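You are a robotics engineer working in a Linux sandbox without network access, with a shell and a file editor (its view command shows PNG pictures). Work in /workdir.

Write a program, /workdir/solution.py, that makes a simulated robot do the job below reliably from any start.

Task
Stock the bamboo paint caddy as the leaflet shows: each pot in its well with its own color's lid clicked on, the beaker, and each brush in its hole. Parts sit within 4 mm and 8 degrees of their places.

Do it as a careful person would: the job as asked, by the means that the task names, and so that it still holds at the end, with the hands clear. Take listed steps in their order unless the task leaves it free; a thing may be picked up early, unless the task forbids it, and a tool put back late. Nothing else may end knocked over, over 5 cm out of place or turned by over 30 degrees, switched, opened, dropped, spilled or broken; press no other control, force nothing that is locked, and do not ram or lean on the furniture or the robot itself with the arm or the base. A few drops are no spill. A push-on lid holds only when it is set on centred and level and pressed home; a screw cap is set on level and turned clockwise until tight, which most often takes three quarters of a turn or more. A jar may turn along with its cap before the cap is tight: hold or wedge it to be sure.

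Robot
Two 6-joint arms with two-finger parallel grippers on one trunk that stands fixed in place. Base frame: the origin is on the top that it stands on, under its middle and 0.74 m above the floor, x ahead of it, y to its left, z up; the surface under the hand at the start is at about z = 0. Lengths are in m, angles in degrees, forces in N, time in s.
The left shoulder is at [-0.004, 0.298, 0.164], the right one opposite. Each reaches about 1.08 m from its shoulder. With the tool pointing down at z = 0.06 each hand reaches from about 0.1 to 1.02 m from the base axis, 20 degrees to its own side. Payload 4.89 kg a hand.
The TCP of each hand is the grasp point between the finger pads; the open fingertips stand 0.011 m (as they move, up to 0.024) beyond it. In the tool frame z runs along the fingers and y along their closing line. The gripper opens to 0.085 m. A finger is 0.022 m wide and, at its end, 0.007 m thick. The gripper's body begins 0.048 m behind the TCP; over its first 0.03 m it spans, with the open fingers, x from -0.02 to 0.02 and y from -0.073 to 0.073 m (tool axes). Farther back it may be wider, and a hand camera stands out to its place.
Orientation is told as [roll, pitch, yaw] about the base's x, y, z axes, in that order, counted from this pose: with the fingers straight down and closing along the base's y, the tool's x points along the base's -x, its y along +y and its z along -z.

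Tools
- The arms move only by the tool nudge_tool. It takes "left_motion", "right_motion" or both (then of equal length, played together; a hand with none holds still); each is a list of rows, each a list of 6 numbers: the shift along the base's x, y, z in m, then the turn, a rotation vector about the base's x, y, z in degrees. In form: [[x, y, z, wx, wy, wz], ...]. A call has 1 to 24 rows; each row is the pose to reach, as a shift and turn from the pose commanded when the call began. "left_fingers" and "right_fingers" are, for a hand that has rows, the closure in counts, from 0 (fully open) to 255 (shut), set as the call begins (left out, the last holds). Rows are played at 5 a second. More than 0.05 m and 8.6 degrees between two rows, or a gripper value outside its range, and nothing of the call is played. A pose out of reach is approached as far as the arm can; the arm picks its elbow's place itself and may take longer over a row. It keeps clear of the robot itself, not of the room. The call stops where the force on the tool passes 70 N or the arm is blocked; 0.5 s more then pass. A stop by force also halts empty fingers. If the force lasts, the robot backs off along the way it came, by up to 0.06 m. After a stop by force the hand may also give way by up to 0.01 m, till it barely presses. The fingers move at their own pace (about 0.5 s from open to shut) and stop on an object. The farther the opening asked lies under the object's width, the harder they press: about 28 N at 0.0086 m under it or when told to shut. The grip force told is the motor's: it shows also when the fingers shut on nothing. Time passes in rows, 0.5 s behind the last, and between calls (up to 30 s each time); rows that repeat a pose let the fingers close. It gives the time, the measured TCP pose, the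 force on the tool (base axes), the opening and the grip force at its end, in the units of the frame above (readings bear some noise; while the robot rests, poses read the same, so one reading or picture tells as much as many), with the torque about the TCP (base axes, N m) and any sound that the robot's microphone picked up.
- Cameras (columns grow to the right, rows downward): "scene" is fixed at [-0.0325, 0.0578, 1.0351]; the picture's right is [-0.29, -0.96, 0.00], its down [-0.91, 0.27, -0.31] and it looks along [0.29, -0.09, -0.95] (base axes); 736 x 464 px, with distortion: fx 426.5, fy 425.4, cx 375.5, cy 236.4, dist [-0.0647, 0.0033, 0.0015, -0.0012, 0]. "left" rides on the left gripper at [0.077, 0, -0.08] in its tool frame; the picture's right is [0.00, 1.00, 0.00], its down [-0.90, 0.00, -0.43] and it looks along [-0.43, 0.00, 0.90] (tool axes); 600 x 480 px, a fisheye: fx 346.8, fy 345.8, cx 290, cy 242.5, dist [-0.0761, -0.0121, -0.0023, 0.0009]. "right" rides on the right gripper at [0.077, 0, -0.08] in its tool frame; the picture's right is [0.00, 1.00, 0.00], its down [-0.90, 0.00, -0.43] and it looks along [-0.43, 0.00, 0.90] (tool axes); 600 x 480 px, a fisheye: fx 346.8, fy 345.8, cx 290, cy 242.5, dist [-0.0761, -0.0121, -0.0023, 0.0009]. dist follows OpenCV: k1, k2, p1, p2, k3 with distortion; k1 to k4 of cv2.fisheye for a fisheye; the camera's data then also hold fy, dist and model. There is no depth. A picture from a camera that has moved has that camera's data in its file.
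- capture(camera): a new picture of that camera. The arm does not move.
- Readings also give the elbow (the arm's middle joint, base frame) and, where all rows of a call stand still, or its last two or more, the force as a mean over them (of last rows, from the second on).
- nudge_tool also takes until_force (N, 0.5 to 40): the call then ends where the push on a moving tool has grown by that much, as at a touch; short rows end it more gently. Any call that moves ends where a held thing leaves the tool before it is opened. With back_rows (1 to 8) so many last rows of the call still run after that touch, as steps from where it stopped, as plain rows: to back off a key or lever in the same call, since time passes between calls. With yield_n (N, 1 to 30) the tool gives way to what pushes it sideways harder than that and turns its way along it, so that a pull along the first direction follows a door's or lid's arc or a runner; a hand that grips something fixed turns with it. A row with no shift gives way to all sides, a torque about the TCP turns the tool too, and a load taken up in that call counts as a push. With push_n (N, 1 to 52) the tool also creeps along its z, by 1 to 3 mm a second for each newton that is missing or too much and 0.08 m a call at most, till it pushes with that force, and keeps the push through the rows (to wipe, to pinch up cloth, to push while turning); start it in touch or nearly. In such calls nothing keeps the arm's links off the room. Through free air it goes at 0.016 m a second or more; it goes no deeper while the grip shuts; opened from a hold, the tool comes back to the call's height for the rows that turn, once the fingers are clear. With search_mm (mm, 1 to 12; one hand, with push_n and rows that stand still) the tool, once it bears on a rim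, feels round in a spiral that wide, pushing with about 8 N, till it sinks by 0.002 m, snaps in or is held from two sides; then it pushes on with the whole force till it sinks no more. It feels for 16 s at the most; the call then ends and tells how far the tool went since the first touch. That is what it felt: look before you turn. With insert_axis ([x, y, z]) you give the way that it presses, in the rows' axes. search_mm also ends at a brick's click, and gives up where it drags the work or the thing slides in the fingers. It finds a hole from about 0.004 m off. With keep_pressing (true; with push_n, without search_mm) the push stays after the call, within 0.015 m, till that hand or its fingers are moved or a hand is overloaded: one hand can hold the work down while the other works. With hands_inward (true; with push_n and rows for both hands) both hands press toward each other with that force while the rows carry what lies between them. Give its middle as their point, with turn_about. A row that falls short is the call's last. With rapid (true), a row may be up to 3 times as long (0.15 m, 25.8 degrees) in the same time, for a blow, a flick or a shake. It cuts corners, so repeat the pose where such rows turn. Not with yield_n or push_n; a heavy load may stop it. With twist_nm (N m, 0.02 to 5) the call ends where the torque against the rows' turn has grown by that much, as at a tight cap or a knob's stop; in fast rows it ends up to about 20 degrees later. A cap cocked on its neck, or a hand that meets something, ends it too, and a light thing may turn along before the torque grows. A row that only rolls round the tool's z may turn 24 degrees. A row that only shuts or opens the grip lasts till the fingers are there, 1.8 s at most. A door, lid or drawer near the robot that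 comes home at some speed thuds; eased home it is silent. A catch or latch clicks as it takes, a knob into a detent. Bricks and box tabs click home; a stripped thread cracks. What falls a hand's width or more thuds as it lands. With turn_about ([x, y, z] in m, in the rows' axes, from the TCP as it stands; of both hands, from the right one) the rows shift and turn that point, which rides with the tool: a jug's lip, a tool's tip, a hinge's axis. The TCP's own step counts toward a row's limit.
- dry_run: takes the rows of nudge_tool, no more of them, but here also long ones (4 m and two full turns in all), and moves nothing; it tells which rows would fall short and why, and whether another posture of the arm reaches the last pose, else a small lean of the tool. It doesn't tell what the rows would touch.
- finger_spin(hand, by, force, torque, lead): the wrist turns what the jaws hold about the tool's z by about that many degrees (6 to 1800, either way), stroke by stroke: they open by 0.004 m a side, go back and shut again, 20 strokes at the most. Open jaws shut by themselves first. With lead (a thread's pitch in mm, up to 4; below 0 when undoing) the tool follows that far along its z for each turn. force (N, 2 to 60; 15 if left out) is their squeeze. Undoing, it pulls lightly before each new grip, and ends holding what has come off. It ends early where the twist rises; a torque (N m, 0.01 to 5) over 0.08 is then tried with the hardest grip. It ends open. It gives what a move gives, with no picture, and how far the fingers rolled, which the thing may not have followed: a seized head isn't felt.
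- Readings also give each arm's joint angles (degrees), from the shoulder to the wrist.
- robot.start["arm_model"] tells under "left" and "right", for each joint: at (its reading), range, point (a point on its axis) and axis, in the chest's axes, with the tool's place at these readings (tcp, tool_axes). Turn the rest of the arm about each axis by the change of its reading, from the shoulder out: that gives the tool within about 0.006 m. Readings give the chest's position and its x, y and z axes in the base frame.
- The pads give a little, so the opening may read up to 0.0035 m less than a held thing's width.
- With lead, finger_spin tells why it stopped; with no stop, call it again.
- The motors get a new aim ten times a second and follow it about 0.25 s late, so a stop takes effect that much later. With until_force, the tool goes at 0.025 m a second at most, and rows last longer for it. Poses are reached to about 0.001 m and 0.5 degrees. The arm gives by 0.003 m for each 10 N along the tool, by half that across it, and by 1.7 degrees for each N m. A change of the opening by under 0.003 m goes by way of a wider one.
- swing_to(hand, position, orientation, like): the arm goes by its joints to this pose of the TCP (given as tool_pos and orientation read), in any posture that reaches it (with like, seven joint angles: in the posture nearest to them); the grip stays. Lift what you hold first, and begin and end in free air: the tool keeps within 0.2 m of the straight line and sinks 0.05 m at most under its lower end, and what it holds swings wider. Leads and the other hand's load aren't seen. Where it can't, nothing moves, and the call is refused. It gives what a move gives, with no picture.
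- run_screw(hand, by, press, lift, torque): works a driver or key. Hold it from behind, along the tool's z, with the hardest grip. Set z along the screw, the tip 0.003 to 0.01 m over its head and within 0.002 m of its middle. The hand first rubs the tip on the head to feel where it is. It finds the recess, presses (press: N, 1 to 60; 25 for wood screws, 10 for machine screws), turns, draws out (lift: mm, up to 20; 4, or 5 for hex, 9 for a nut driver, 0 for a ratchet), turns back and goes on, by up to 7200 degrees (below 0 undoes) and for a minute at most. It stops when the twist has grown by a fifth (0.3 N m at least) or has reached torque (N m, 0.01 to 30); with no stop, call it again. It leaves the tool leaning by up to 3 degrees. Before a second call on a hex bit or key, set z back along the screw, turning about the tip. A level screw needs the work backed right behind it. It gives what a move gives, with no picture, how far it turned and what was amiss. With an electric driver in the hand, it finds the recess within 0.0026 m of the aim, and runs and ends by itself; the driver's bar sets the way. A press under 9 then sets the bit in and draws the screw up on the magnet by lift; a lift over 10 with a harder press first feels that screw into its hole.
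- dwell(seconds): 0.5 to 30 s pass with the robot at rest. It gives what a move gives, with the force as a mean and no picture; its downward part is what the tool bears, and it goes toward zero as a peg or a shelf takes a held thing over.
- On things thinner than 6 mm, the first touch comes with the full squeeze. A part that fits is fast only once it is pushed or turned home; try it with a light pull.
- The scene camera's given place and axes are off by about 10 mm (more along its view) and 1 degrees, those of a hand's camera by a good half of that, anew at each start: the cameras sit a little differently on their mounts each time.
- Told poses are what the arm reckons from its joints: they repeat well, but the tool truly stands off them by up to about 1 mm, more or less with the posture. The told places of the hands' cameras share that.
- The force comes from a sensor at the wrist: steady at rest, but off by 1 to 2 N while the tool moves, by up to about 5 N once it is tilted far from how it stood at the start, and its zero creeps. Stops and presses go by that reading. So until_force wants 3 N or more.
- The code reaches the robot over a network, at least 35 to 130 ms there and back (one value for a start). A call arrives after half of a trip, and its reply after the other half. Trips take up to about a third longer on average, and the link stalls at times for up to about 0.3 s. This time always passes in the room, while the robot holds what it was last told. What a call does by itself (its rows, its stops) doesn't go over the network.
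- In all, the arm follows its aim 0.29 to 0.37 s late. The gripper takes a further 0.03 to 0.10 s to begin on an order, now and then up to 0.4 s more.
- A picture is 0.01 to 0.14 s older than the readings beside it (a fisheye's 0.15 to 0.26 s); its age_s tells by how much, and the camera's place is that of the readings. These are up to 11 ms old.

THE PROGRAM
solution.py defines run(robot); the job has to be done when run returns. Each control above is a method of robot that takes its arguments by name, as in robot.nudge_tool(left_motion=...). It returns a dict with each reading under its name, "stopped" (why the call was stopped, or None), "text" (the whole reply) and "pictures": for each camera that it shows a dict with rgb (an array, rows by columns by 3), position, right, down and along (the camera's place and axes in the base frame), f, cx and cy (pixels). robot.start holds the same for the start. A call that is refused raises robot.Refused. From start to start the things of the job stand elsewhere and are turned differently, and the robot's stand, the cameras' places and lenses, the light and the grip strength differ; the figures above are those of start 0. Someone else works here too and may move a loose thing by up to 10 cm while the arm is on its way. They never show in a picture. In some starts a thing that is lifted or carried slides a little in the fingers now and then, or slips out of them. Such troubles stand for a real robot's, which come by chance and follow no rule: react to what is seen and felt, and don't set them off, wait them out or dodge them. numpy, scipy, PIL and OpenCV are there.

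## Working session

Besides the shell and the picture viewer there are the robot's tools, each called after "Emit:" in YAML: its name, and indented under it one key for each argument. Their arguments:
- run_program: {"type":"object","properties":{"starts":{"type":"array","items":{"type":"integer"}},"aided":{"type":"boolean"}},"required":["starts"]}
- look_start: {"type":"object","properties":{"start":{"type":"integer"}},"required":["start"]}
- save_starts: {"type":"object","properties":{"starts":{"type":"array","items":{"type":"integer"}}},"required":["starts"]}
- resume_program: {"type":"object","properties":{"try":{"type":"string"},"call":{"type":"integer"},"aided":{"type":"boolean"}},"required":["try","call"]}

Start 0 reads:
t: 0.0
left_tool_pos: [0.5608, 0.0065, 0.3105]
left_orientation: [0.0, 0.0, 0.1]
left_force: [0.0, 0.0, 0.0]
left_moment: [0.0, 0.0, 0.0]
left_gripper_width: 0.0852
left_grip_force: 0.1
left_joint angles: [27.7, 19.8, 0.0, 71.8, 91.6, 90.0, 27.7]
left_elbow: [0.184, 0.3471, 0.564]
right_tool_pos: [0.5032, -0.4872, 0.2522]
right_orientation: [0.0, 0.0, 0.0]
right_force: [0.0, 0.0, 0.0]
right_moment: [0.0, 0.0, 0.0]
right_gripper_width: 0.0852
right_grip_force: 0.1
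right_joint angles: [-26.1, -7.3, 0.0, 110.8, 103.5, 90.0, -26.1]
right_elbow: [0.0151, -0.3901, 0.586]
chest position: [-0.0002, -0.0001, 0.164]
chest axes: [[1.0, 0.0004, 0.0], [-0.0004, 1.0, 0.0], [0.0, 0.0, 1.0]]
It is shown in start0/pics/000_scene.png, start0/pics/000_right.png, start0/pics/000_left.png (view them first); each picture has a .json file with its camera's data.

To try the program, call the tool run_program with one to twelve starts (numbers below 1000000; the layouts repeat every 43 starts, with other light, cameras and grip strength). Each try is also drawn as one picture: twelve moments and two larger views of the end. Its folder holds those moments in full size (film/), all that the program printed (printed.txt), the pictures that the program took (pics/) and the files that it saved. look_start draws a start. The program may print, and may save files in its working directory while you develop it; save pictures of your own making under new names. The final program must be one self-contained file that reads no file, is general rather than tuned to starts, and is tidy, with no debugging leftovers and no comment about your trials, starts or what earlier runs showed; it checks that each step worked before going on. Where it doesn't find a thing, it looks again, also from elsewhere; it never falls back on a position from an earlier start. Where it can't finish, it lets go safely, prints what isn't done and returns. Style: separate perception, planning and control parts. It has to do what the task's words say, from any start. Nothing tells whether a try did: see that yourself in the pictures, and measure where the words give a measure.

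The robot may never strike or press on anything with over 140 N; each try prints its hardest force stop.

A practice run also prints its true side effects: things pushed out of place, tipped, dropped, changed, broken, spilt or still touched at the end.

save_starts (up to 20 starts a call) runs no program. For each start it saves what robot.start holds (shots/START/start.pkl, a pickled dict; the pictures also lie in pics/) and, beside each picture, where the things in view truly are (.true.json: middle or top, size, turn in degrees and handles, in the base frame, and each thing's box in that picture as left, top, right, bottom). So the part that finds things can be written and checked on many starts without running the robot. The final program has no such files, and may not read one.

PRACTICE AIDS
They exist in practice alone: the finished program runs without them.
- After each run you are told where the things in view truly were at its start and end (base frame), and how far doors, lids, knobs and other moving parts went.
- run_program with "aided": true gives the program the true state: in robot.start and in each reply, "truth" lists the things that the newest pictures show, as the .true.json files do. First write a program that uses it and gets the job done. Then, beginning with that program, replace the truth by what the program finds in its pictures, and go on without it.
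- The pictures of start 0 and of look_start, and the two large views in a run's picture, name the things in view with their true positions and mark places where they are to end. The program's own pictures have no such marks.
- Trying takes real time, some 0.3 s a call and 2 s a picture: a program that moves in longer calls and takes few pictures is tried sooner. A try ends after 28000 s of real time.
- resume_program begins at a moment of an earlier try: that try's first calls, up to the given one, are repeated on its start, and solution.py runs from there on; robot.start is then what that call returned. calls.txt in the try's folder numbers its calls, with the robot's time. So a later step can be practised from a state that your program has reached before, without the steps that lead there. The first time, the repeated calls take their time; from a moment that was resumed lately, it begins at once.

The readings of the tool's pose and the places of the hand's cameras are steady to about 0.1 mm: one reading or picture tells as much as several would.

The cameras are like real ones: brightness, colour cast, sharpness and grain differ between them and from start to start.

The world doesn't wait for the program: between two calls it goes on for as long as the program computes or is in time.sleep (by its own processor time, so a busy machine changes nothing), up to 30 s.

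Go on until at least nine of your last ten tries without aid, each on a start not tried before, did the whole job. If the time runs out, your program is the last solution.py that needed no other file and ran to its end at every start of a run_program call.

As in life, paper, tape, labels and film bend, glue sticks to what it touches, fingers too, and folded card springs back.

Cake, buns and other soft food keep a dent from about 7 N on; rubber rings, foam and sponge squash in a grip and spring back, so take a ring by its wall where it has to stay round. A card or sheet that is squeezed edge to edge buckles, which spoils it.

```bash
cd /workdir && ls -laR . | head -50 && cat start0/pics/*.json; nproc; free -g; python3 -V; pip list 2>/dev/null
```

```text
.:
total 16
drwxr-xr-x  4 agent agent 4096 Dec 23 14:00 .
drwxr-xr-x 22 root  root  4096 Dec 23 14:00 ..
drwxr-xr-x  2 agent agent 4096 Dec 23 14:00 pics
drwxr-xr-x  3 agent agent 4096 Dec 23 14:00 start0

./pics:
total 8
drwxr-xr-x 2 agent agent 4096 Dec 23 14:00 .
drwxr-xr-x 4 agent agent 4096 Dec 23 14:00 ..

./start0:
total 12
drwxr-xr-x 3 agent agent 4096 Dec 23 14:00 .
drwxr-xr-x 4 agent agent 4096 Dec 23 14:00 ..
drwxr-xr-x 2 agent agent 4096 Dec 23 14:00 pics

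./start0/pics:
total 1288
drwxr-xr-x 2 agent agent   4096 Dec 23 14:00 .
drwxr-xr-x 3 agent agent   4096 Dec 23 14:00 ..
-rw-r--r-- 1 agent agent    274 Jan  1  1970 000_left.json
-rw-r--r-- 1 agent agent 454046 Jan  1  1970 000_left.png
-rw-r--r-- 1 agent agent    272 Jan  1  1970 000_right.json
-rw-r--r-- 1 agent agent 327967 Jan  1  1970 000_right.png
-rw-r--r-- 1 agent agent    277 Jan  1  1970 000_scene.json
-rw-r--r-- 1 agent agent 509349 Jan  1  1970 000_scene.png
{"position": [0.4846, 0.0058, 0.3922], "right": [-0.0001, 1.0, 0.0014], "down": [0.9021, -0.0006, 0.4314], "along": [0.4314, 0.0013, -0.9021], "f": 346.8, "cx": 290.0, "cy": 242.5, "fy": 345.8, "dist": [-0.0761, -0.0121, -0.0023, 0.0009], "model": "fisheye", "age_s": 0.186}{"position": [0.426, -0.4871, 0.3322], "right": [0.0009, 1.0, 0.002], "down": [0.9017, -0.0017, 0.4324], "along": [0.4324, 0.0014, -0.9017], "f": 346.8, "cx": 290.0, "cy": 242.5, "fy": 345.8, "dist": [-0.0761, -0.0121, -0.0023, 0.0009], "model": "fisheye", "age_s": 0.174}{"position": [-0.0325, 0.0578, 1.0351], "right": [-0.2858, -0.9583, 0.0], "down": [-0.912, 0.272, -0.3071], "along": [0.2942, -0.0877, -0.9517], "f": 426.5, "cx": 375.5, "cy": 236.4, "fy": 425.4, "dist": [-0.0647, 0.0033, 0.0015, -0.0012, 0], "model": "radial", "age_s": 0.099}2
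               total        used        free      shared  buff/cache   available
Mem:               3           0           3           0           0           3
Swap:              0           0           0
Python 3.13.15
```

View /workdir/start0/pics/000_scene.png

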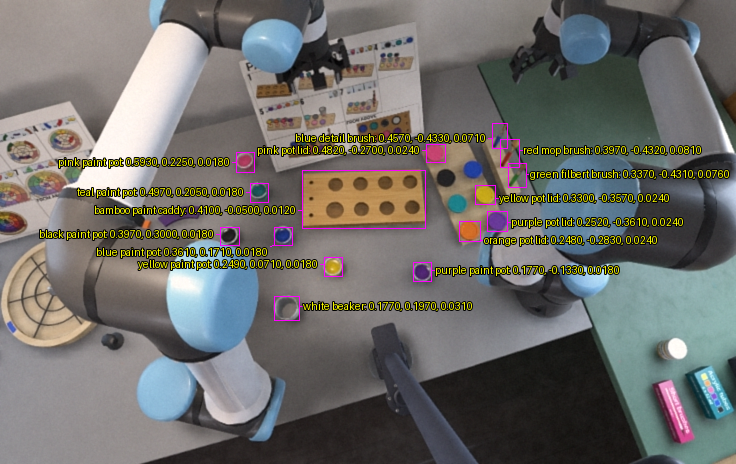

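View /workdir/start0/pics/000_right.png

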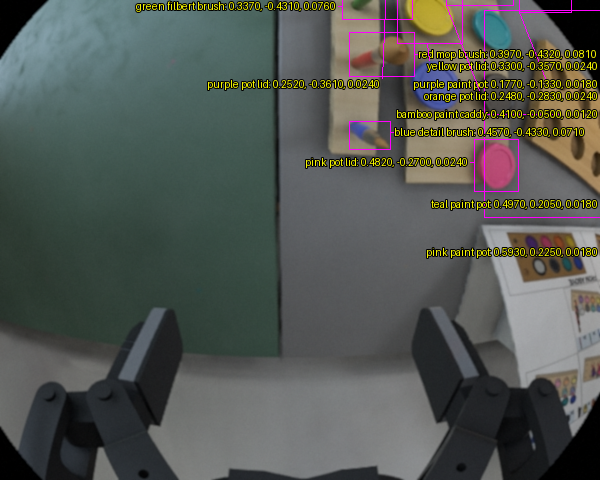

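View /workdir/start0/pics/000_left.png

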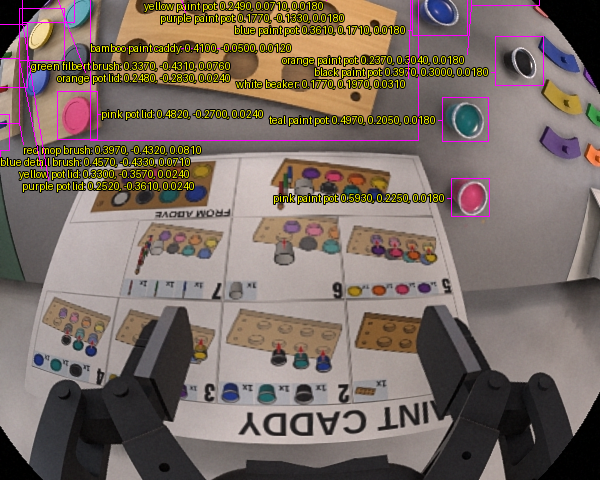

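Emit:
save_starts:
  starts: [0,1,2,3,4,5,6,7,8,9,10,11,12,13,14,15,16,17,18,19]

```text
shots/0: start.pkl, pics/000_scene.true.json, pics/000_right.true.json, pics/000_left.true.json
shots/1: start.pkl, pics/000_scene.true.json, pics/000_right.true.json, pics/000_left.true.json
shots/2: start.pkl, pics/000_scene.true.json, pics/000_right.true.json, pics/000_left.true.json
shots/3: start.pkl, pics/000_scene.true.json, pics/000_right.true.json, pics/000_left.true.json
shots/4: start.pkl, pics/000_scene.true.json, pics/000_right.true.json, pics/000_left.true.json
shots/5: start.pkl, pics/000_scene.true.json, pics/000_right.true.json, pics/000_left.true.json
shots/6: start.pkl, pics/000_scene.true.json, pics/000_right.true.json, pics/000_left.true.json
shots/7: start.pkl, pics/000_scene.true.json, pics/000_right.true.json, pics/000_left.true.json
shots/8: start.pkl, pics/000_scene.true.json, pics/000_right.true.json, pics/000_left.true.json
shots/9: start.pkl, pics/000_scene.true.json, pics/000_right.true.json, pics/000_left.true.json
shots/10: start.pkl, pics/000_scene.true.json, pics/000_right.true.json, pics/000_left.true.json
shots/11: start.pkl, pics/000_scene.true.json, pics/000_right.true.json, pics/000_left.true.json
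shots/12: start.pkl, pics/000_scene.true.json, pics/000_right.true.json, pics/000_left.true.json
shots/13: start.pkl, pics/000_scene.true.json, pics/000_right.true.json, pics/000_left.true.json
shots/14: start.pkl, pics/000_scene.true.json, pics/000_right.true.json, pics/000_left.true.json
shots/15: start.pkl, pics/000_scene.true.json, pics/000_right.true.json, pics/000_left.true.json
shots/16: start.pkl, pics/000_scene.true.json, pics/000_right.true.json, pics/000_left.true.json
shots/17: start.pkl, pics/000_scene.true.json, pics/000_right.true.json, pics/000_left.true.json
shots/18: start.pkl, pics/000_scene.true.json, pics/000_right.true.json, pics/000_left.true.json
shots/19: start.pkl, pics/000_scene.true.json, pics/000_right.true.json, pics/000_left.true.json
```

Emit:
look_start:
  start: 1

```text
t: 0.0
left_tool_pos: [0.5611, -0.0105, 0.3015]
left_orientation: [0.0, 0.0, 0.1]
left_force: [0.0, 0.0, 0.0]
left_moment: [0.0, 0.0, 0.0]
left_gripper_width: 0.0853
left_grip_force: 0.1
left_joint angles: [29.0, 21.4, 0.0, 70.9, 92.3, 90.0, 29.0]
left_elbow: [0.1919, 0.339, 0.5602]
right_tool_pos: [0.5401, -0.4911, 0.3412]
right_orientation: [0.0, 0.0, 0.0]
right_force: [0.0, 0.0, 0.0]
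right_moment: [0.0, 0.0, 0.0]
right_gripper_width: 0.0853
right_grip_force: 0.1
right_joint angles: [-24.5, -3.5, 0.0, 94.2, 90.7, 90.0, -24.5]
right_elbow: [0.0398, -0.403, 0.5879]
chest position: [-0.0, 0.0002, 0.164]
chest axes: [[1.0, 0.0004, 0.0], [-0.0004, 1.0, 0.0], [0.0, 0.0, 1.0]]
pictures: runs/002_start1/pics/000_scene.png, runs/002_start1/pics/000_right.png, runs/002_start1/pics/000_left.png
```

```bash
cd /workdir && ls shots/0 shots/0/pics && cat shots/0/pics/000_scene.true.json && python3 -c "
import pickle
d=pickle.load(open('shots/0/start.pkl','rb'))
for k,v in d.items():
    if k=='pictures':
        for c,p in v.items(): print(c,{a:(b if a!='rgb' else b.shape) for a,b in p.items()})
    else: print(k,v)
import cv2,scipy,numpy,PIL
print(cv2.__version__,scipy.__version__,numpy.__version__)
"; python3 -c "import matplotlib" ; python3 -c "import mujoco"; which gcc g++
```

```text
shots/0:
pics
start.pkl

shots/0/pics:
000_left.json
000_left.png
000_left.true.json
000_right.json
000_right.png
000_right.true.json
000_scene.json
000_scene.png
000_scene.true.json
{"time_s": 0.0, "things": [{"name": "bamboo paint caddy", "centre": [0.41, -0.05, 0.012], "size": [0.31, 0.146, 0.024], "yaw": 77.0, "tilt": 0, "foot_top_z": [0.0, 0.024], "box": [302, 170, 425, 228]}, {"name": "yellow paint pot", "centre": [0.249, 0.071, 0.018], "size": [0.044, 0.044, 0.036], "yaw": -78.0, "tilt": 0, "foot_top_z": [0.0, 0.036], "box": [324, 257, 342, 276]}, {"name": "orange paint pot", "centre": [0.237, 0.304, 0.018], "size": [0.044, 0.044, 0.036], "yaw": -122.0, "tilt": 0, "foot_top_z": [0.0, 0.036]}, {"name": "pink paint pot", "centre": [0.593, 0.225, 0.018], "size": [0.044, 0.044, 0.036], "yaw": -83.0, "tilt": 0, "foot_top_z": [0.0, 0.036], "box": [236, 152, 254, 172]}, {"name":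 "purple paint pot", "centre": [0.177, -0.133, 0.018], "size": [0.044, 0.044, 0.036], "yaw": -173.0, "tilt": 0, "foot_top_z": [0.0, 0.036], "box": [413, 262, 431, 281]}, {"name": "blue paint pot", "centre": [0.361, 0.171, 0.018], "size": [0.044, 0.044, 0.036], "yaw": -24.0, "tilt": 0, "foot_top_z": [0.0, 0.036], "box": [274, 227, 292, 245]}, {"name": "teal paint pot", "centre": [0.497, 0.205, 0.018], "size": [0.044, 0.044, 0.036], "yaw": 124.0, "tilt": 0, "foot_top_z": [0.0, 0.036], "box": [250, 183, 268, 202]}, {"name": "black paint pot", "centre": [0.397, 0.3, 0.018], "size": [0.044, 0.044, 0.036], "yaw": 132.0, "tilt": 0, "foot_top_z": [0.0, 0.036], "box": [220, 227, 239, 245]}, {"name": "white beaker", "centre": [0.177, 0.197, 0.031], "size": [0.054, 0.053, 0.062], "yaw": 93.0, "tilt": 0, "foot_top_z": [0.0, 0.062], "box": [274, 296, 299, 320]}, {"name": "red mop brush", "centre": [0.397, -0.432, 0.081], "size": [0.018, 0.018, 0.15], "yaw": -91.0, "tilt": 0, "foot_top_z": [0.006, 0.156], "box": [500, 139, 519, 167]}, {"name": "green filbert brush", "centre": [0.337, -0.431, 0.076], "size": [0.013, 0.013, 0.14], "yaw": -91.0, "tilt": 0, "foot_top_z": [0.006, 0.146], "box": [508, 163, 526, 187]}, {"name": "blue detail brush", "centre": [0.457, -0.433, 0.071], "size": [0.013, 0.013, 0.13], "yaw": -91.0, "tilt": 0, "foot_top_z": [0.006, 0.136], "box": [492, 123, 507, 148]}, {"name": "yellow pot lid", "centre": [0.33, -0.357, 0.024], "size": [0.051, 0.051, 0.008], "yaw": -87.0, "tilt": 0, "foot_top_z": [0.02, 0.028], "box": [475, 185, 495, 204]}, {"name": "orange pot lid", "centre": [0.248, -0.283, 0.024], "size": [0.051, 0.051, 0.008], "yaw": -87.0, "tilt": 0, "foot_top_z": [0.02, 0.028], "box": [459, 221, 480, 241]}, {"name": "pink pot lid", "centre": [0.482, -0.27, 0.024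], "size": [0.051, 0.051, 0.008], "yaw": -87.0, "tilt": 0, "foot_top_z": [0.02, 0.028], "box": [426, 144, 445, 162]}, {"name": "purple pot lid", "centre": [0.252, -0.361, 0.024], "size": [0.051, 0.051, 0.008], "yaw": -87.0, "tilt": 0, "foot_top_z": [0.02, 0.028], "box": [487, 211, 507, 231]}]}stopped None
text t: 0.0
left_tool_pos: [0.5608, 0.0065, 0.3105]
left_orientation: [0.0, 0.0, 0.1]
left_force: [0.0, 0.0, 0.0]
left_moment: [0.0, 0.0, 0.0]
left_gripper_width: 0.0852
left_grip_force: 0.1
left_joint angles: [27.7, 19.8, 0.0, 71.8, 91.6, 90.0, 27.7]
left_elbow: [0.184, 0.3471, 0.564]
right_tool_pos: [0.5032, -0.4872, 0.2522]
right_orientation: [0.0, 0.0, 0.0]
right_force: [0.0, 0.0, 0.0]
right_moment: [0.0, 0.0, 0.0]
right_gripper_width: 0.0852
right_grip_force: 0.1
right_joint angles: [-26.1, -7.3, 0.0, 110.8, 103.5, 90.0, -26.1]
right_elbow: [0.0151, -0.3901, 0.586]
chest position: [-0.0002, -0.0001, 0.164]
chest axes: [[1.0, 0.0004, 0.0], [-0.0004, 1.0, 0.0], [0.0, 0.0, 1.0]]
t 0.0
left_tool_pos [0.5608, 0.0065, 0.3105]
left_orientation [0.0, 0.0, 0.1]
left_force [0.0, 0.0, 0.0]
left_moment [0.0, 0.0, 0.0]
left_gripper_width 0.0852
left_grip_force 0.1
left_joint angles [27.7, 19.8, 0.0, 71.8, 91.6, 90.0, 27.7]
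left_elbow [0.184, 0.3471, 0.564]
right_tool_pos [0.5032, -0.4872, 0.2522]
right_orientation [0.0, 0.0, 0.0]
right_force [0.0, 0.0, 0.0]
right_moment [0.0, 0.0, 0.0]
right_gripper_width 0.0852
right_grip_force 0.1
right_joint angles [-26.1, -7.3, 0.0, 110.8, 103.5, 90.0, -26.1]
right_elbow [0.0151, -0.3901, 0.586]
chest position [-0.0002, -0.0001, 0.164]
chest axes [[1.0, 0.0004, 0.0], [-0.0004, 1.0, 0.0], [0.0, 0.0, 1.0]]
scene {'position': array([-0.0325,  0.0578,  1.0351]), 'right': array([-0.2858, -0.9583,  0.    ]), 'down': array([-0.912 ,  0.272 , -0.3071]), 'along': array([ 0.2942, -0.0877, -0.9517]), 'f': 426.5, 'cx': 375.5, 'cy': 236.4, 'fy': 425.4, 'dist': array([-0.0647,  0.0033,  0.0015, -0.0012,  0.    ]), 'model': 'radial', 'age_s': 0.099, 'rgb': (464, 736, 3)}
right {'position': array([ 0.426 , -0.4871,  0.3322]), 'right': array([9.e-04, 1.e+00, 2.e-03]), 'down': array([ 0.9017, -0.0017,  0.4324]), 'along': array([ 0.4324,  0.0014, -0.9017]), 'f': 346.8, 'cx': 290.0, 'cy': 242.5, 'fy': 345.8, 'dist': array([-0.0761, -0.0121, -0.0023,  0.0009]), 'model': 'fisheye', 'age_s': 0.174, 'rgb': (480, 600, 3)}
left {'position': array([0.4846, 0.0058, 0.3922]), 'right': array([-1.0e-04,  1.0e+00,  1.4e-03]), 'down': array([ 9.021e-01, -6.000e-04,  4.314e-01]), 'along': array([ 0.4314,  0.0013, -0.9021]), 'f': 346.8, 'cx': 290.0, 'cy': 242.5, 'fy': 345.8, 'dist': array([-0.0761, -0.0121, -0.0023,  0.0009]), 'model': 'fisheye', 'age_s': 0.186, 'rgb': (480, 600, 3)}
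arm_model {'left': {'at': [27.65, 19.8, 0.0, 71.82, 91.59, 89.97, 27.7], 'range': [[-170.0, 170.0], [-95.0, 112.0], [0.0, 0.0], [2.0, 164.0], [-66.0, 273.0], [-170.0, 170.0], [-175.0, 175.0]], 'point': [[0.06, 0.42, 0.0], [-0.004, 0.2978, 0.0], [-0.004, 0.2978, 0.0], [0.1843, 0.347, 0.3999], [0.5314, 0.1651, 0.3888], [0.4724, 0.0526, 0.3888], [0.5609, 0.0062, 0.2888]], 'axis': [[0.0, 0.0, -1.0], [0.4641, 0.8858, 0.0], [0.0, 0.0, 0.0], [0.4641, 0.8858, 0.0], [-0.4641, -0.8858, 0.0], [0.8858, -0.4641, -0.0006], [0.0008, 0.0002, 1.0]], 'slides': [False, False, False, False, False, False, False], 'tcp': [0.5608, 0.0062, 0.1467], 'tool_axes': [[-1.0, -0.0008, 0.0008], [-0.0008, 1.0, -0.0002], [-0.0008, -0.0002, -1.0]]}, 'right': {'at': [-26.08, -7.27, 0.0, 110.76, 103.5, 89.96, -26.07], 'range': [[-170.0, 170.0], [-95.0, 112.0], [0.0, 0.0], [2.0, 164.0], [-66.0, 273.0], [-170.0, 170.0], [-175.0, 175.0]], 'point': [[0.06, -0.42, 0.0], [0.1207, -0.2961, 0.0], [0.1207, -0.2961, 0.0], [0.0148, -0.3901, 0.4216], [0.3571, -0.5577, 0.3302], [0.413, -0.4436, 0.3302], [0.5028, -0.4875, 0.2302]], 'axis': [[0.0, 0.0, 1.0], [0.4397, 0.8982, 0.0], [0.0, 0.0, 0.0], [0.4397, 0.8982, 0.0], [-0.4397, -0.8982, 0.0], [-0.8982, 0.4397, -0.0002], [0.0005, 0.0006, -1.0]], 'slides': [False, False, False, False, False, False, False], 'tcp': [0.5029, -0.4874, 0.0882], 'tool_axes': [[-1.0, 0.0002, -0.0005], [0.0002, 1.0, 0.0006], [0.0005, 0.0006, -1.0]]}}
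4.12.0 1.16.1 2.3.5Traceback (most recent call last):
  File "<string>", line 1, in <module>
    import matplotlib
ModuleNotFoundError: No module named 'matplotlib'
which: no gcc in (/usr/local/sbin:/usr/local/bin:/usr/sbin:/usr/bin:/sbin:/bin)
which: no g++ in (/usr/local/sbin:/usr/local/bin:/usr/sbin:/usr/bin:/sbin:/bin)
```

Emit:
save_starts:
  starts: [20,21,22,23,24,25,26,27,28,29,30,31,32,33,34,35,36,37,38,39]

```text
shots/20: start.pkl, pics/000_scene.true.json, pics/000_right.true.json, pics/000_left.true.json
shots/21: start.pkl, pics/000_scene.true.json, pics/000_right.true.json, pics/000_left.true.json
shots/22: start.pkl, pics/000_scene.true.json, pics/000_right.true.json, pics/000_left.true.json
shots/23: start.pkl, pics/000_scene.true.json, pics/000_right.true.json, pics/000_left.true.json
shots/24: start.pkl, pics/000_scene.true.json, pics/000_right.true.json, pics/000_left.true.json
shots/25: start.pkl, pics/000_scene.true.json, pics/000_right.true.json, pics/000_left.true.json
shots/26: start.pkl, pics/000_scene.true.json, pics/000_right.true.json, pics/000_left.true.json
shots/27: start.pkl, pics/000_scene.true.json, pics/000_right.true.json, pics/000_left.true.json
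shots/28: start.pkl, pics/000_scene.true.json, pics/000_right.true.json, pics/000_left.true.json
shots/29: start.pkl, pics/000_scene.true.json, pics/000_right.true.json, pics/000_left.true.json
shots/30: start.pkl, pics/000_scene.true.json, pics/000_right.true.json, pics/000_left.true.json
shots/31: start.pkl, pics/000_scene.true.json, pics/000_right.true.json, pics/000_left.true.json
shots/32: start.pkl, pics/000_scene.true.json, pics/000_right.true.json, pics/000_left.true.json
shots/33: start.pkl, pics/000_scene.true.json, pics/000_right.true.json, pics/000_left.true.json
shots/34: start.pkl, pics/000_scene.true.json, pics/000_right.true.json, pics/000_left.true.json
shots/35: start.pkl, pics/000_scene.true.json, pics/000_right.true.json, pics/000_left.true.json
shots/36: start.pkl, pics/000_scene.true.json, pics/000_right.true.json, pics/000_left.true.json
shots/37: start.pkl, pics/000_scene.true.json, pics/000_right.true.json, pics/000_left.true.json
shots/38: start.pkl, pics/000_scene.true.json, pics/000_right.true.json, pics/000_left.true.json
shots/39: start.pkl, pics/000_scene.true.json, pics/000_right.true.json, pics/000_left.true.json
```

View /workdir/runs/002_start1/pics/000_scene.png

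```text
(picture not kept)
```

```bash
cd /workdir && mkdir -p dev && cat > dev/montage.py <<'E'
import pickle,cv2,numpy as np,sys
def mont(ims,nc):
    h,w=ims[0].shape[:2]
    while len(ims)%nc: ims.append(np.zeros_like(ims[0]))
    return np.vstack([np.hstack(ims[i:i+nc]) for i in range(0,len(ims),nc)])
if __name__=='__main__':
  for g in range(0,40,9):
    ims=[]
    for s in range(g,min(40,g+9)):
        d=pickle.load(open(f'shots/{s}/start.pkl','rb'))
        im=d['pictures']['scene']['rgb'][:,:,::-1].copy()
        im=cv2.resize(im,(640,404),interpolation=cv2.INTER_AREA)
        cv2.putText(im,str(s),(5,25),0,0.9,(0,255,255),2)
        ims.append(im)
    cv2.imwrite(f'dev/m_scene{g}.png',mont(ims,3))
E
python3 dev/montage.py; python3 - <<'E'
import pickle,json,numpy as np
for s in range(40):
    d=pickle.load(open(f'/workdir/shots/{s}/start.pkl','rb'))
    p=d['pictures']['scene']
    T={}
    for c in ('scene','left','right'):
        for t in json.load(open(f'/workdir/shots/{s}/pics/000_{c}.true.json'))['things']: T[t['name']]=t
    c=T.get('bamboo paint caddy')
    print(s,p['position'],p['rgb'].shape,p['f'],d['pictures']['left']['f'],d['left_tool_pos'],d['right_tool_pos'],c and (c['centre'],c['yaw'],c['size']),len(T),d['chest position'])
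E
```

```text
0 [-0.0325  0.0578  1.0351] (464, 736, 3) 426.5 346.8 [0.5608, 0.0065, 0.3105] [0.5032, -0.4872, 0.2522] ([0.41, -0.05, 0.012], 77.0, [0.31, 0.146, 0.024]) 16 [-0.0002, -0.0001, 0.164]
1 [-0.431  -1.1505  1.245 ] (464, 736, 3) 596.3 346.8 [0.5611, -0.0105, 0.3015] [0.5401, -0.4911, 0.3412] ([0.296, -0.184, 0.012], 13.0, [0.31, 0.146, 0.024]) 16 [-0.0, 0.0002, 0.164]
2 [ 0.0018 -0.7356  0.7285] (464, 736, 3) 510.5 346.8 [0.5375, 0.1612, 0.3043] [0.5225, -0.3935, 0.2909] ([0.264, -0.067, 0.012], 70.0, [0.31, 0.146, 0.024]) 16 [-0.0, -0.0001, 0.1641]
3 [0.0294 0.0541 1.0844] (464, 736, 3) 559.4 346.8 [0.5946, 0.01, 0.2869] [0.1975, -0.7772, 0.3214] ([0.38, -0.065, 0.012], -90.0, [0.31, 0.146, 0.024]) 16 [-0.0002, 0.0001, 0.1639]
4 [0.0338 0.1046 1.0693] (464, 736, 3) 420.6 346.8 [0.6221, 0.1061, 0.256] [0.5137, -0.527, 0.2583] ([0.385, -0.084, 0.012], -90.0, [0.31, 0.146, 0.024]) 16 [-0.0002, 0.0, 0.164]
5 [-0.1643  0.1609  0.92  ] (464, 736, 3) 585.3 346.8 [0.4747, -0.0046, 0.2463] [0.2077, -0.9217, 0.2597] ([0.246, -0.203, 0.012], -165.0, [0.31, 0.146, 0.024]) 16 [0.0002, -0.0001, 0.164]
6 [-0.0958 -0.0134  0.8272] (464, 736, 3) 419.4 346.8 [0.5605, -0.0109, 0.314] [0.3471, -0.8456, 0.2525] ([0.183, -0.115, 0.012], -96.0, [0.31, 0.146, 0.024]) 16 [0.0001, -0.0, 0.1639]
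7 [-0.0986 -0.0028  0.8241] (464, 736, 3) 357.1 346.8 [0.5596, -0.0421, 0.3144] [0.2079, -0.9182, 0.3338] ([0.359, -0.137, 0.012], -90.0, [0.31, 0.146, 0.024]) 16 [0.0, -0.0001, 0.1639]
8 [ 0.1315 -0.1756  1.0331] (464, 736, 3) 448.2 346.8 [0.5566, 0.0683, 0.3321] [0.445, -0.4391, 0.3443] ([0.445, -0.053, 0.012], -87.0, [0.31, 0.146, 0.024]) 16 [-0.0001, -0.0001, 0.1641]
9 [-0.3169 -0.9316  0.9251] (464, 736, 3) 596.3 346.8 [0.5591, 0.0487, 0.2572] [0.5943, -0.4647, 0.3151] ([0.416, -0.051, 0.012], -78.0, [0.31, 0.146, 0.024]) 16 [-0.0001, -0.0001, 0.1641]
10 [-0.2827 -0.8519  0.8764] (464, 736, 3) 596.3 346.8 [0.5576, 0.0575, 0.3202] [0.4687, -0.4062, 0.3217] ([0.38, -0.065, 0.012], -90.0, [0.31, 0.146, 0.024]) 16 [0.0001, 0.0001, 0.1639]
11 [-0.4589 -0.8573  1.4748] (464, 736, 3) 596.3 346.8 [0.5512, 0.1033, 0.3043] [0.5424, -0.4349, 0.2579] ([0.353, -0.057, 0.012], -75.0, [0.31, 0.146, 0.024]) 16 [0.0, 0.0001, 0.164]
12 [-0.0974 -0.0277  0.8294] (464, 736, 3) 360.4 346.8 [0.469, -0.0715, 0.2706] [0.2072, -0.9234, 0.3472] ([0.202, -0.186, 0.012], -170.0, [0.31, 0.146, 0.024]) 16 [0.0001, -0.0002, 0.1639]
13 [0.0912 0.6871 0.6772] (464, 736, 3) 596.3 346.8 [0.6086, 0.1255, 0.2781] [0.5165, -0.4015, 0.2822] ([0.381, -0.072, 0.012], -100.0, [0.31, 0.146, 0.024]) 16 [-0.0, 0.0001, 0.164]
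14 [ 0.0774 -0.7462  0.7311] (464, 736, 3) 596.3 346.8 [0.5303, 0.1841, 0.3407] [0.5454, -0.3711, 0.3044] ([0.384, 0.004, 0.012], -175.0, [0.31, 0.146, 0.024]) 16 [0.0001, -0.0, 0.1639]
15 [-0.0216 -0.7546  0.6874] (464, 736, 3) 566.9 346.8 [0.5552, 0.0812, 0.3512] [0.5688, -0.4222, 0.3029] ([0.396, -0.07, 0.012], -90.0, [0.31, 0.146, 0.024]) 16 [-0.0001, -0.0, 0.1641]
16 [0.0589 0.0561 1.1078] (464, 736, 3) 390.3 346.8 [0.4738, -0.029, 0.2722] [0.5068, -0.5237, 0.2617] ([0.376, -0.048, 0.012], -91.0, [0.31, 0.146, 0.024]) 16 [0.0001, 0.0002, 0.164]
17 [-0.0101 -0.2736  1.0342] (464, 736, 3) 538.8 346.8 [0.5471, 0.1246, 0.3098] [0.4721, -0.3652, 0.3221] ([0.388, -0.024, 0.012], -92.0, [0.31, 0.146, 0.024]) 16 [0.0, -0.0001, 0.1638]
18 [-0.6078  0.6641  1.4777] (464, 736, 3) 596.3 346.8 [0.4665, -0.0881, 0.2851] [0.4793, -0.5885, 0.3166] ([0.264, -0.175, 0.012], 177.0, [0.31, 0.146, 0.024]) 16 [-0.0, 0.0001, 0.164]
19 [0.0509 0.1162 1.0233] (464, 736, 3) 433.5 346.8 [0.532, 0.1777, 0.314] [0.6677, -0.4155, 0.263] ([0.365, -0.078, 0.012], -88.0, [0.31, 0.146, 0.024]) 16 [-0.0002, -0.0, 0.1641]
20 [-0.0942 -0.0445  0.8397] (464, 736, 3) 372.3 346.8 [0.3852, -0.0519, 0.3144] [0.2072, -0.9256, 0.303] ([0.404, -0.371, 0.012], -86.0, [0.31, 0.146, 0.024]) 16 [0.0001, -0.0001, 0.164]
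21 [0.1415 0.1114 1.0527] (464, 736, 3) 388.9 346.8 [0.5294, 0.1862, 0.3098] [0.6291, -0.4286, 0.2593] ([0.45, -0.078, 0.012], 84.0, [0.31, 0.146, 0.024]) 16 [0.0, 0.0001, 0.164]
22 [ 0.1209 -0.8794  0.49  ] (464, 736, 3) 574.4 346.8 [0.6398, 0.0997, 0.2524] [0.5813, -0.4033, 0.283] ([0.344, -0.118, 0.012], 170.0, [0.31, 0.146, 0.024]) 16 [0.0, -0.0, 0.1641]
23 [ 0.0162 -0.7061  0.7196] (464, 736, 3) 596.3 346.8 [0.552, 0.101, 0.2498] [0.5365, -0.2764, 0.3296] ([0.455, -0.073, 0.012], -94.0, [0.31, 0.146, 0.024]) 16 [-0.0, 0.0001, 0.1639]
24 [-0.3812  0.8518  1.5071] (464, 736, 3) 596.3 346.8 [0.4739, 0.029, 0.2918] [0.5925, -0.4372, 0.2481] ([0.271, -0.079, 0.012], 2.0, [0.31, 0.146, 0.024]) 16 [-0.0, 0.0, 0.164]
25 [0.0481 0.1252 0.9958] (464, 736, 3) 467.5 346.8 [0.6023, 0.1131, 0.2711] [0.6375, -0.4004, 0.2623] ([0.309, -0.052, 0.012], -88.0, [0.31, 0.146, 0.024]) 16 [-0.0, -0.0, 0.1641]
26 [-0.0728  0.0305  1.0717] (464, 736, 3) 484.9 346.8 [0.4747, 0.0052, 0.2933] [0.4412, -0.5139, 0.3231] ([0.339, -0.073, 0.012], -76.0, [0.31, 0.146, 0.024]) 16 [0.0, 0.0, 0.1639]
27 [ 0.1308 -0.0878  1.0632] (464, 736, 3) 475.4 346.8 [0.5609, 0.0066, 0.3127] [0.4345, -0.4837, 0.2581] ([0.202, -0.14, 0.012], 2.0, [0.31, 0.146, 0.024]) 16 [-0.0, 0.0, 0.1639]
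28 [-0.1184  0.1781  1.0228] (464, 736, 3) 502.8 346.8 [0.5587, 0.0491, 0.3487] [0.2222, -0.7526, 0.2961] ([0.407, -0.077, 0.012], -92.0, [0.31, 0.146, 0.024]) 16 [-0.0002, -0.0001, 0.164]
29 [-0.1395 -0.5947  1.4462] (464, 736, 3) 596.3 346.8 [0.5589, -0.0499, 0.3034] [0.2066, -0.9273, 0.2659] ([0.35, -0.279, 0.012], 17.0, [0.31, 0.146, 0.024]) 16 [0.0, -0.0002, 0.1641]
30 [-0.009  -0.7791  0.6489] (464, 736, 3) 578.1 346.8 [0.6171, 0.035, 0.2854] [0.4976, -0.4566, 0.35] ([0.254, -0.12, 0.012], 168.0, [0.31, 0.146, 0.024]) 16 [-0.0001, -0.0001, 0.164]
31 [ 0.1398 -0.8343  0.6132] (464, 736, 3) 541.2 346.8 [0.542, 0.1437, 0.3177] [0.5967, -0.4388, 0.2705] ([0.366, -0.07, 0.012], -35.0, [0.31, 0.146, 0.024]) 16 [-0.0001, 0.0002, 0.164]
32 [-0.2225 -0.9758  0.8801] (464, 736, 3) 596.3 346.8 [0.4753, -0.0048, 0.2853] [0.4735, -0.4819, 0.3491] ([0.282, -0.142, 0.012], 6.0, [0.31, 0.146, 0.024]) 16 [-0.0, -0.0002, 0.1638]
33 [-0.479   0.7148  0.9289] (464, 736, 3) 596.3 346.8 [0.6435, 0.0733, 0.2703] [0.2779, -0.8905, 0.28] ([0.322, -0.123, 0.012], -88.0, [0.31, 0.146, 0.024]) 16 [-0.0003, -0.0001, 0.1642]
34 [0.1255 0.0105 1.0829] (464, 736, 3) 443.3 346.8 [0.5499, 0.1108, 0.3155] [0.6058, -0.4226, 0.2935] ([0.33, -0.126, 0.012], -7.0, [0.31, 0.146, 0.024]) 16 [0.0, 0.0001, 0.164]
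35 [0.0963 0.7204 0.3617] (464, 736, 3) 548.4 346.8 [0.4738, -0.0341, 0.2589] [0.1732, -0.7867, 0.2973] ([0.254, -0.159, 0.012], -23.0, [0.31, 0.146, 0.024]) 16 [-0.0001, 0.0, 0.164]
36 [-0.0526  0.2101  1.0688] (464, 736, 3) 496.3 346.8 [0.3836, -0.0628, 0.3408] [0.2074, -0.9237, 0.3267] ([0.175, -0.173, 0.012], 100.0, [0.31, 0.146, 0.024]) 16 [-0.0, -0.0001, 0.1638]
37 [-0.2817 -0.9703  0.9376] (464, 736, 3) 596.3 346.8 [0.5517, 0.1024, 0.3144] [0.5749, -0.3879, 0.2814] ([0.304, -0.059, 0.012], 96.0, [0.31, 0.146, 0.024]) 16 [-0.0, -0.0, 0.164]
38 [ 0.0583 -0.7508  0.7598] (464, 736, 3) 596.3 346.8 [0.5524, 0.0992, 0.313] [0.4801, -0.4059, 0.3438] ([0.371, -0.051, 0.012], -87.0, [0.31, 0.146, 0.024]) 16 [0.0, 0.0, 0.164]
39 [ 0.0137 -0.8899  0.6588] (464, 736, 3) 537.2 346.8 [0.5506, 0.1072, 0.2507] [0.5813, -0.5255, 0.2981] ([0.396, -0.057, 0.012], -76.0, [0.31, 0.146, 0.024]) 16 [-0.0, 0.0002, 0.1642]
```

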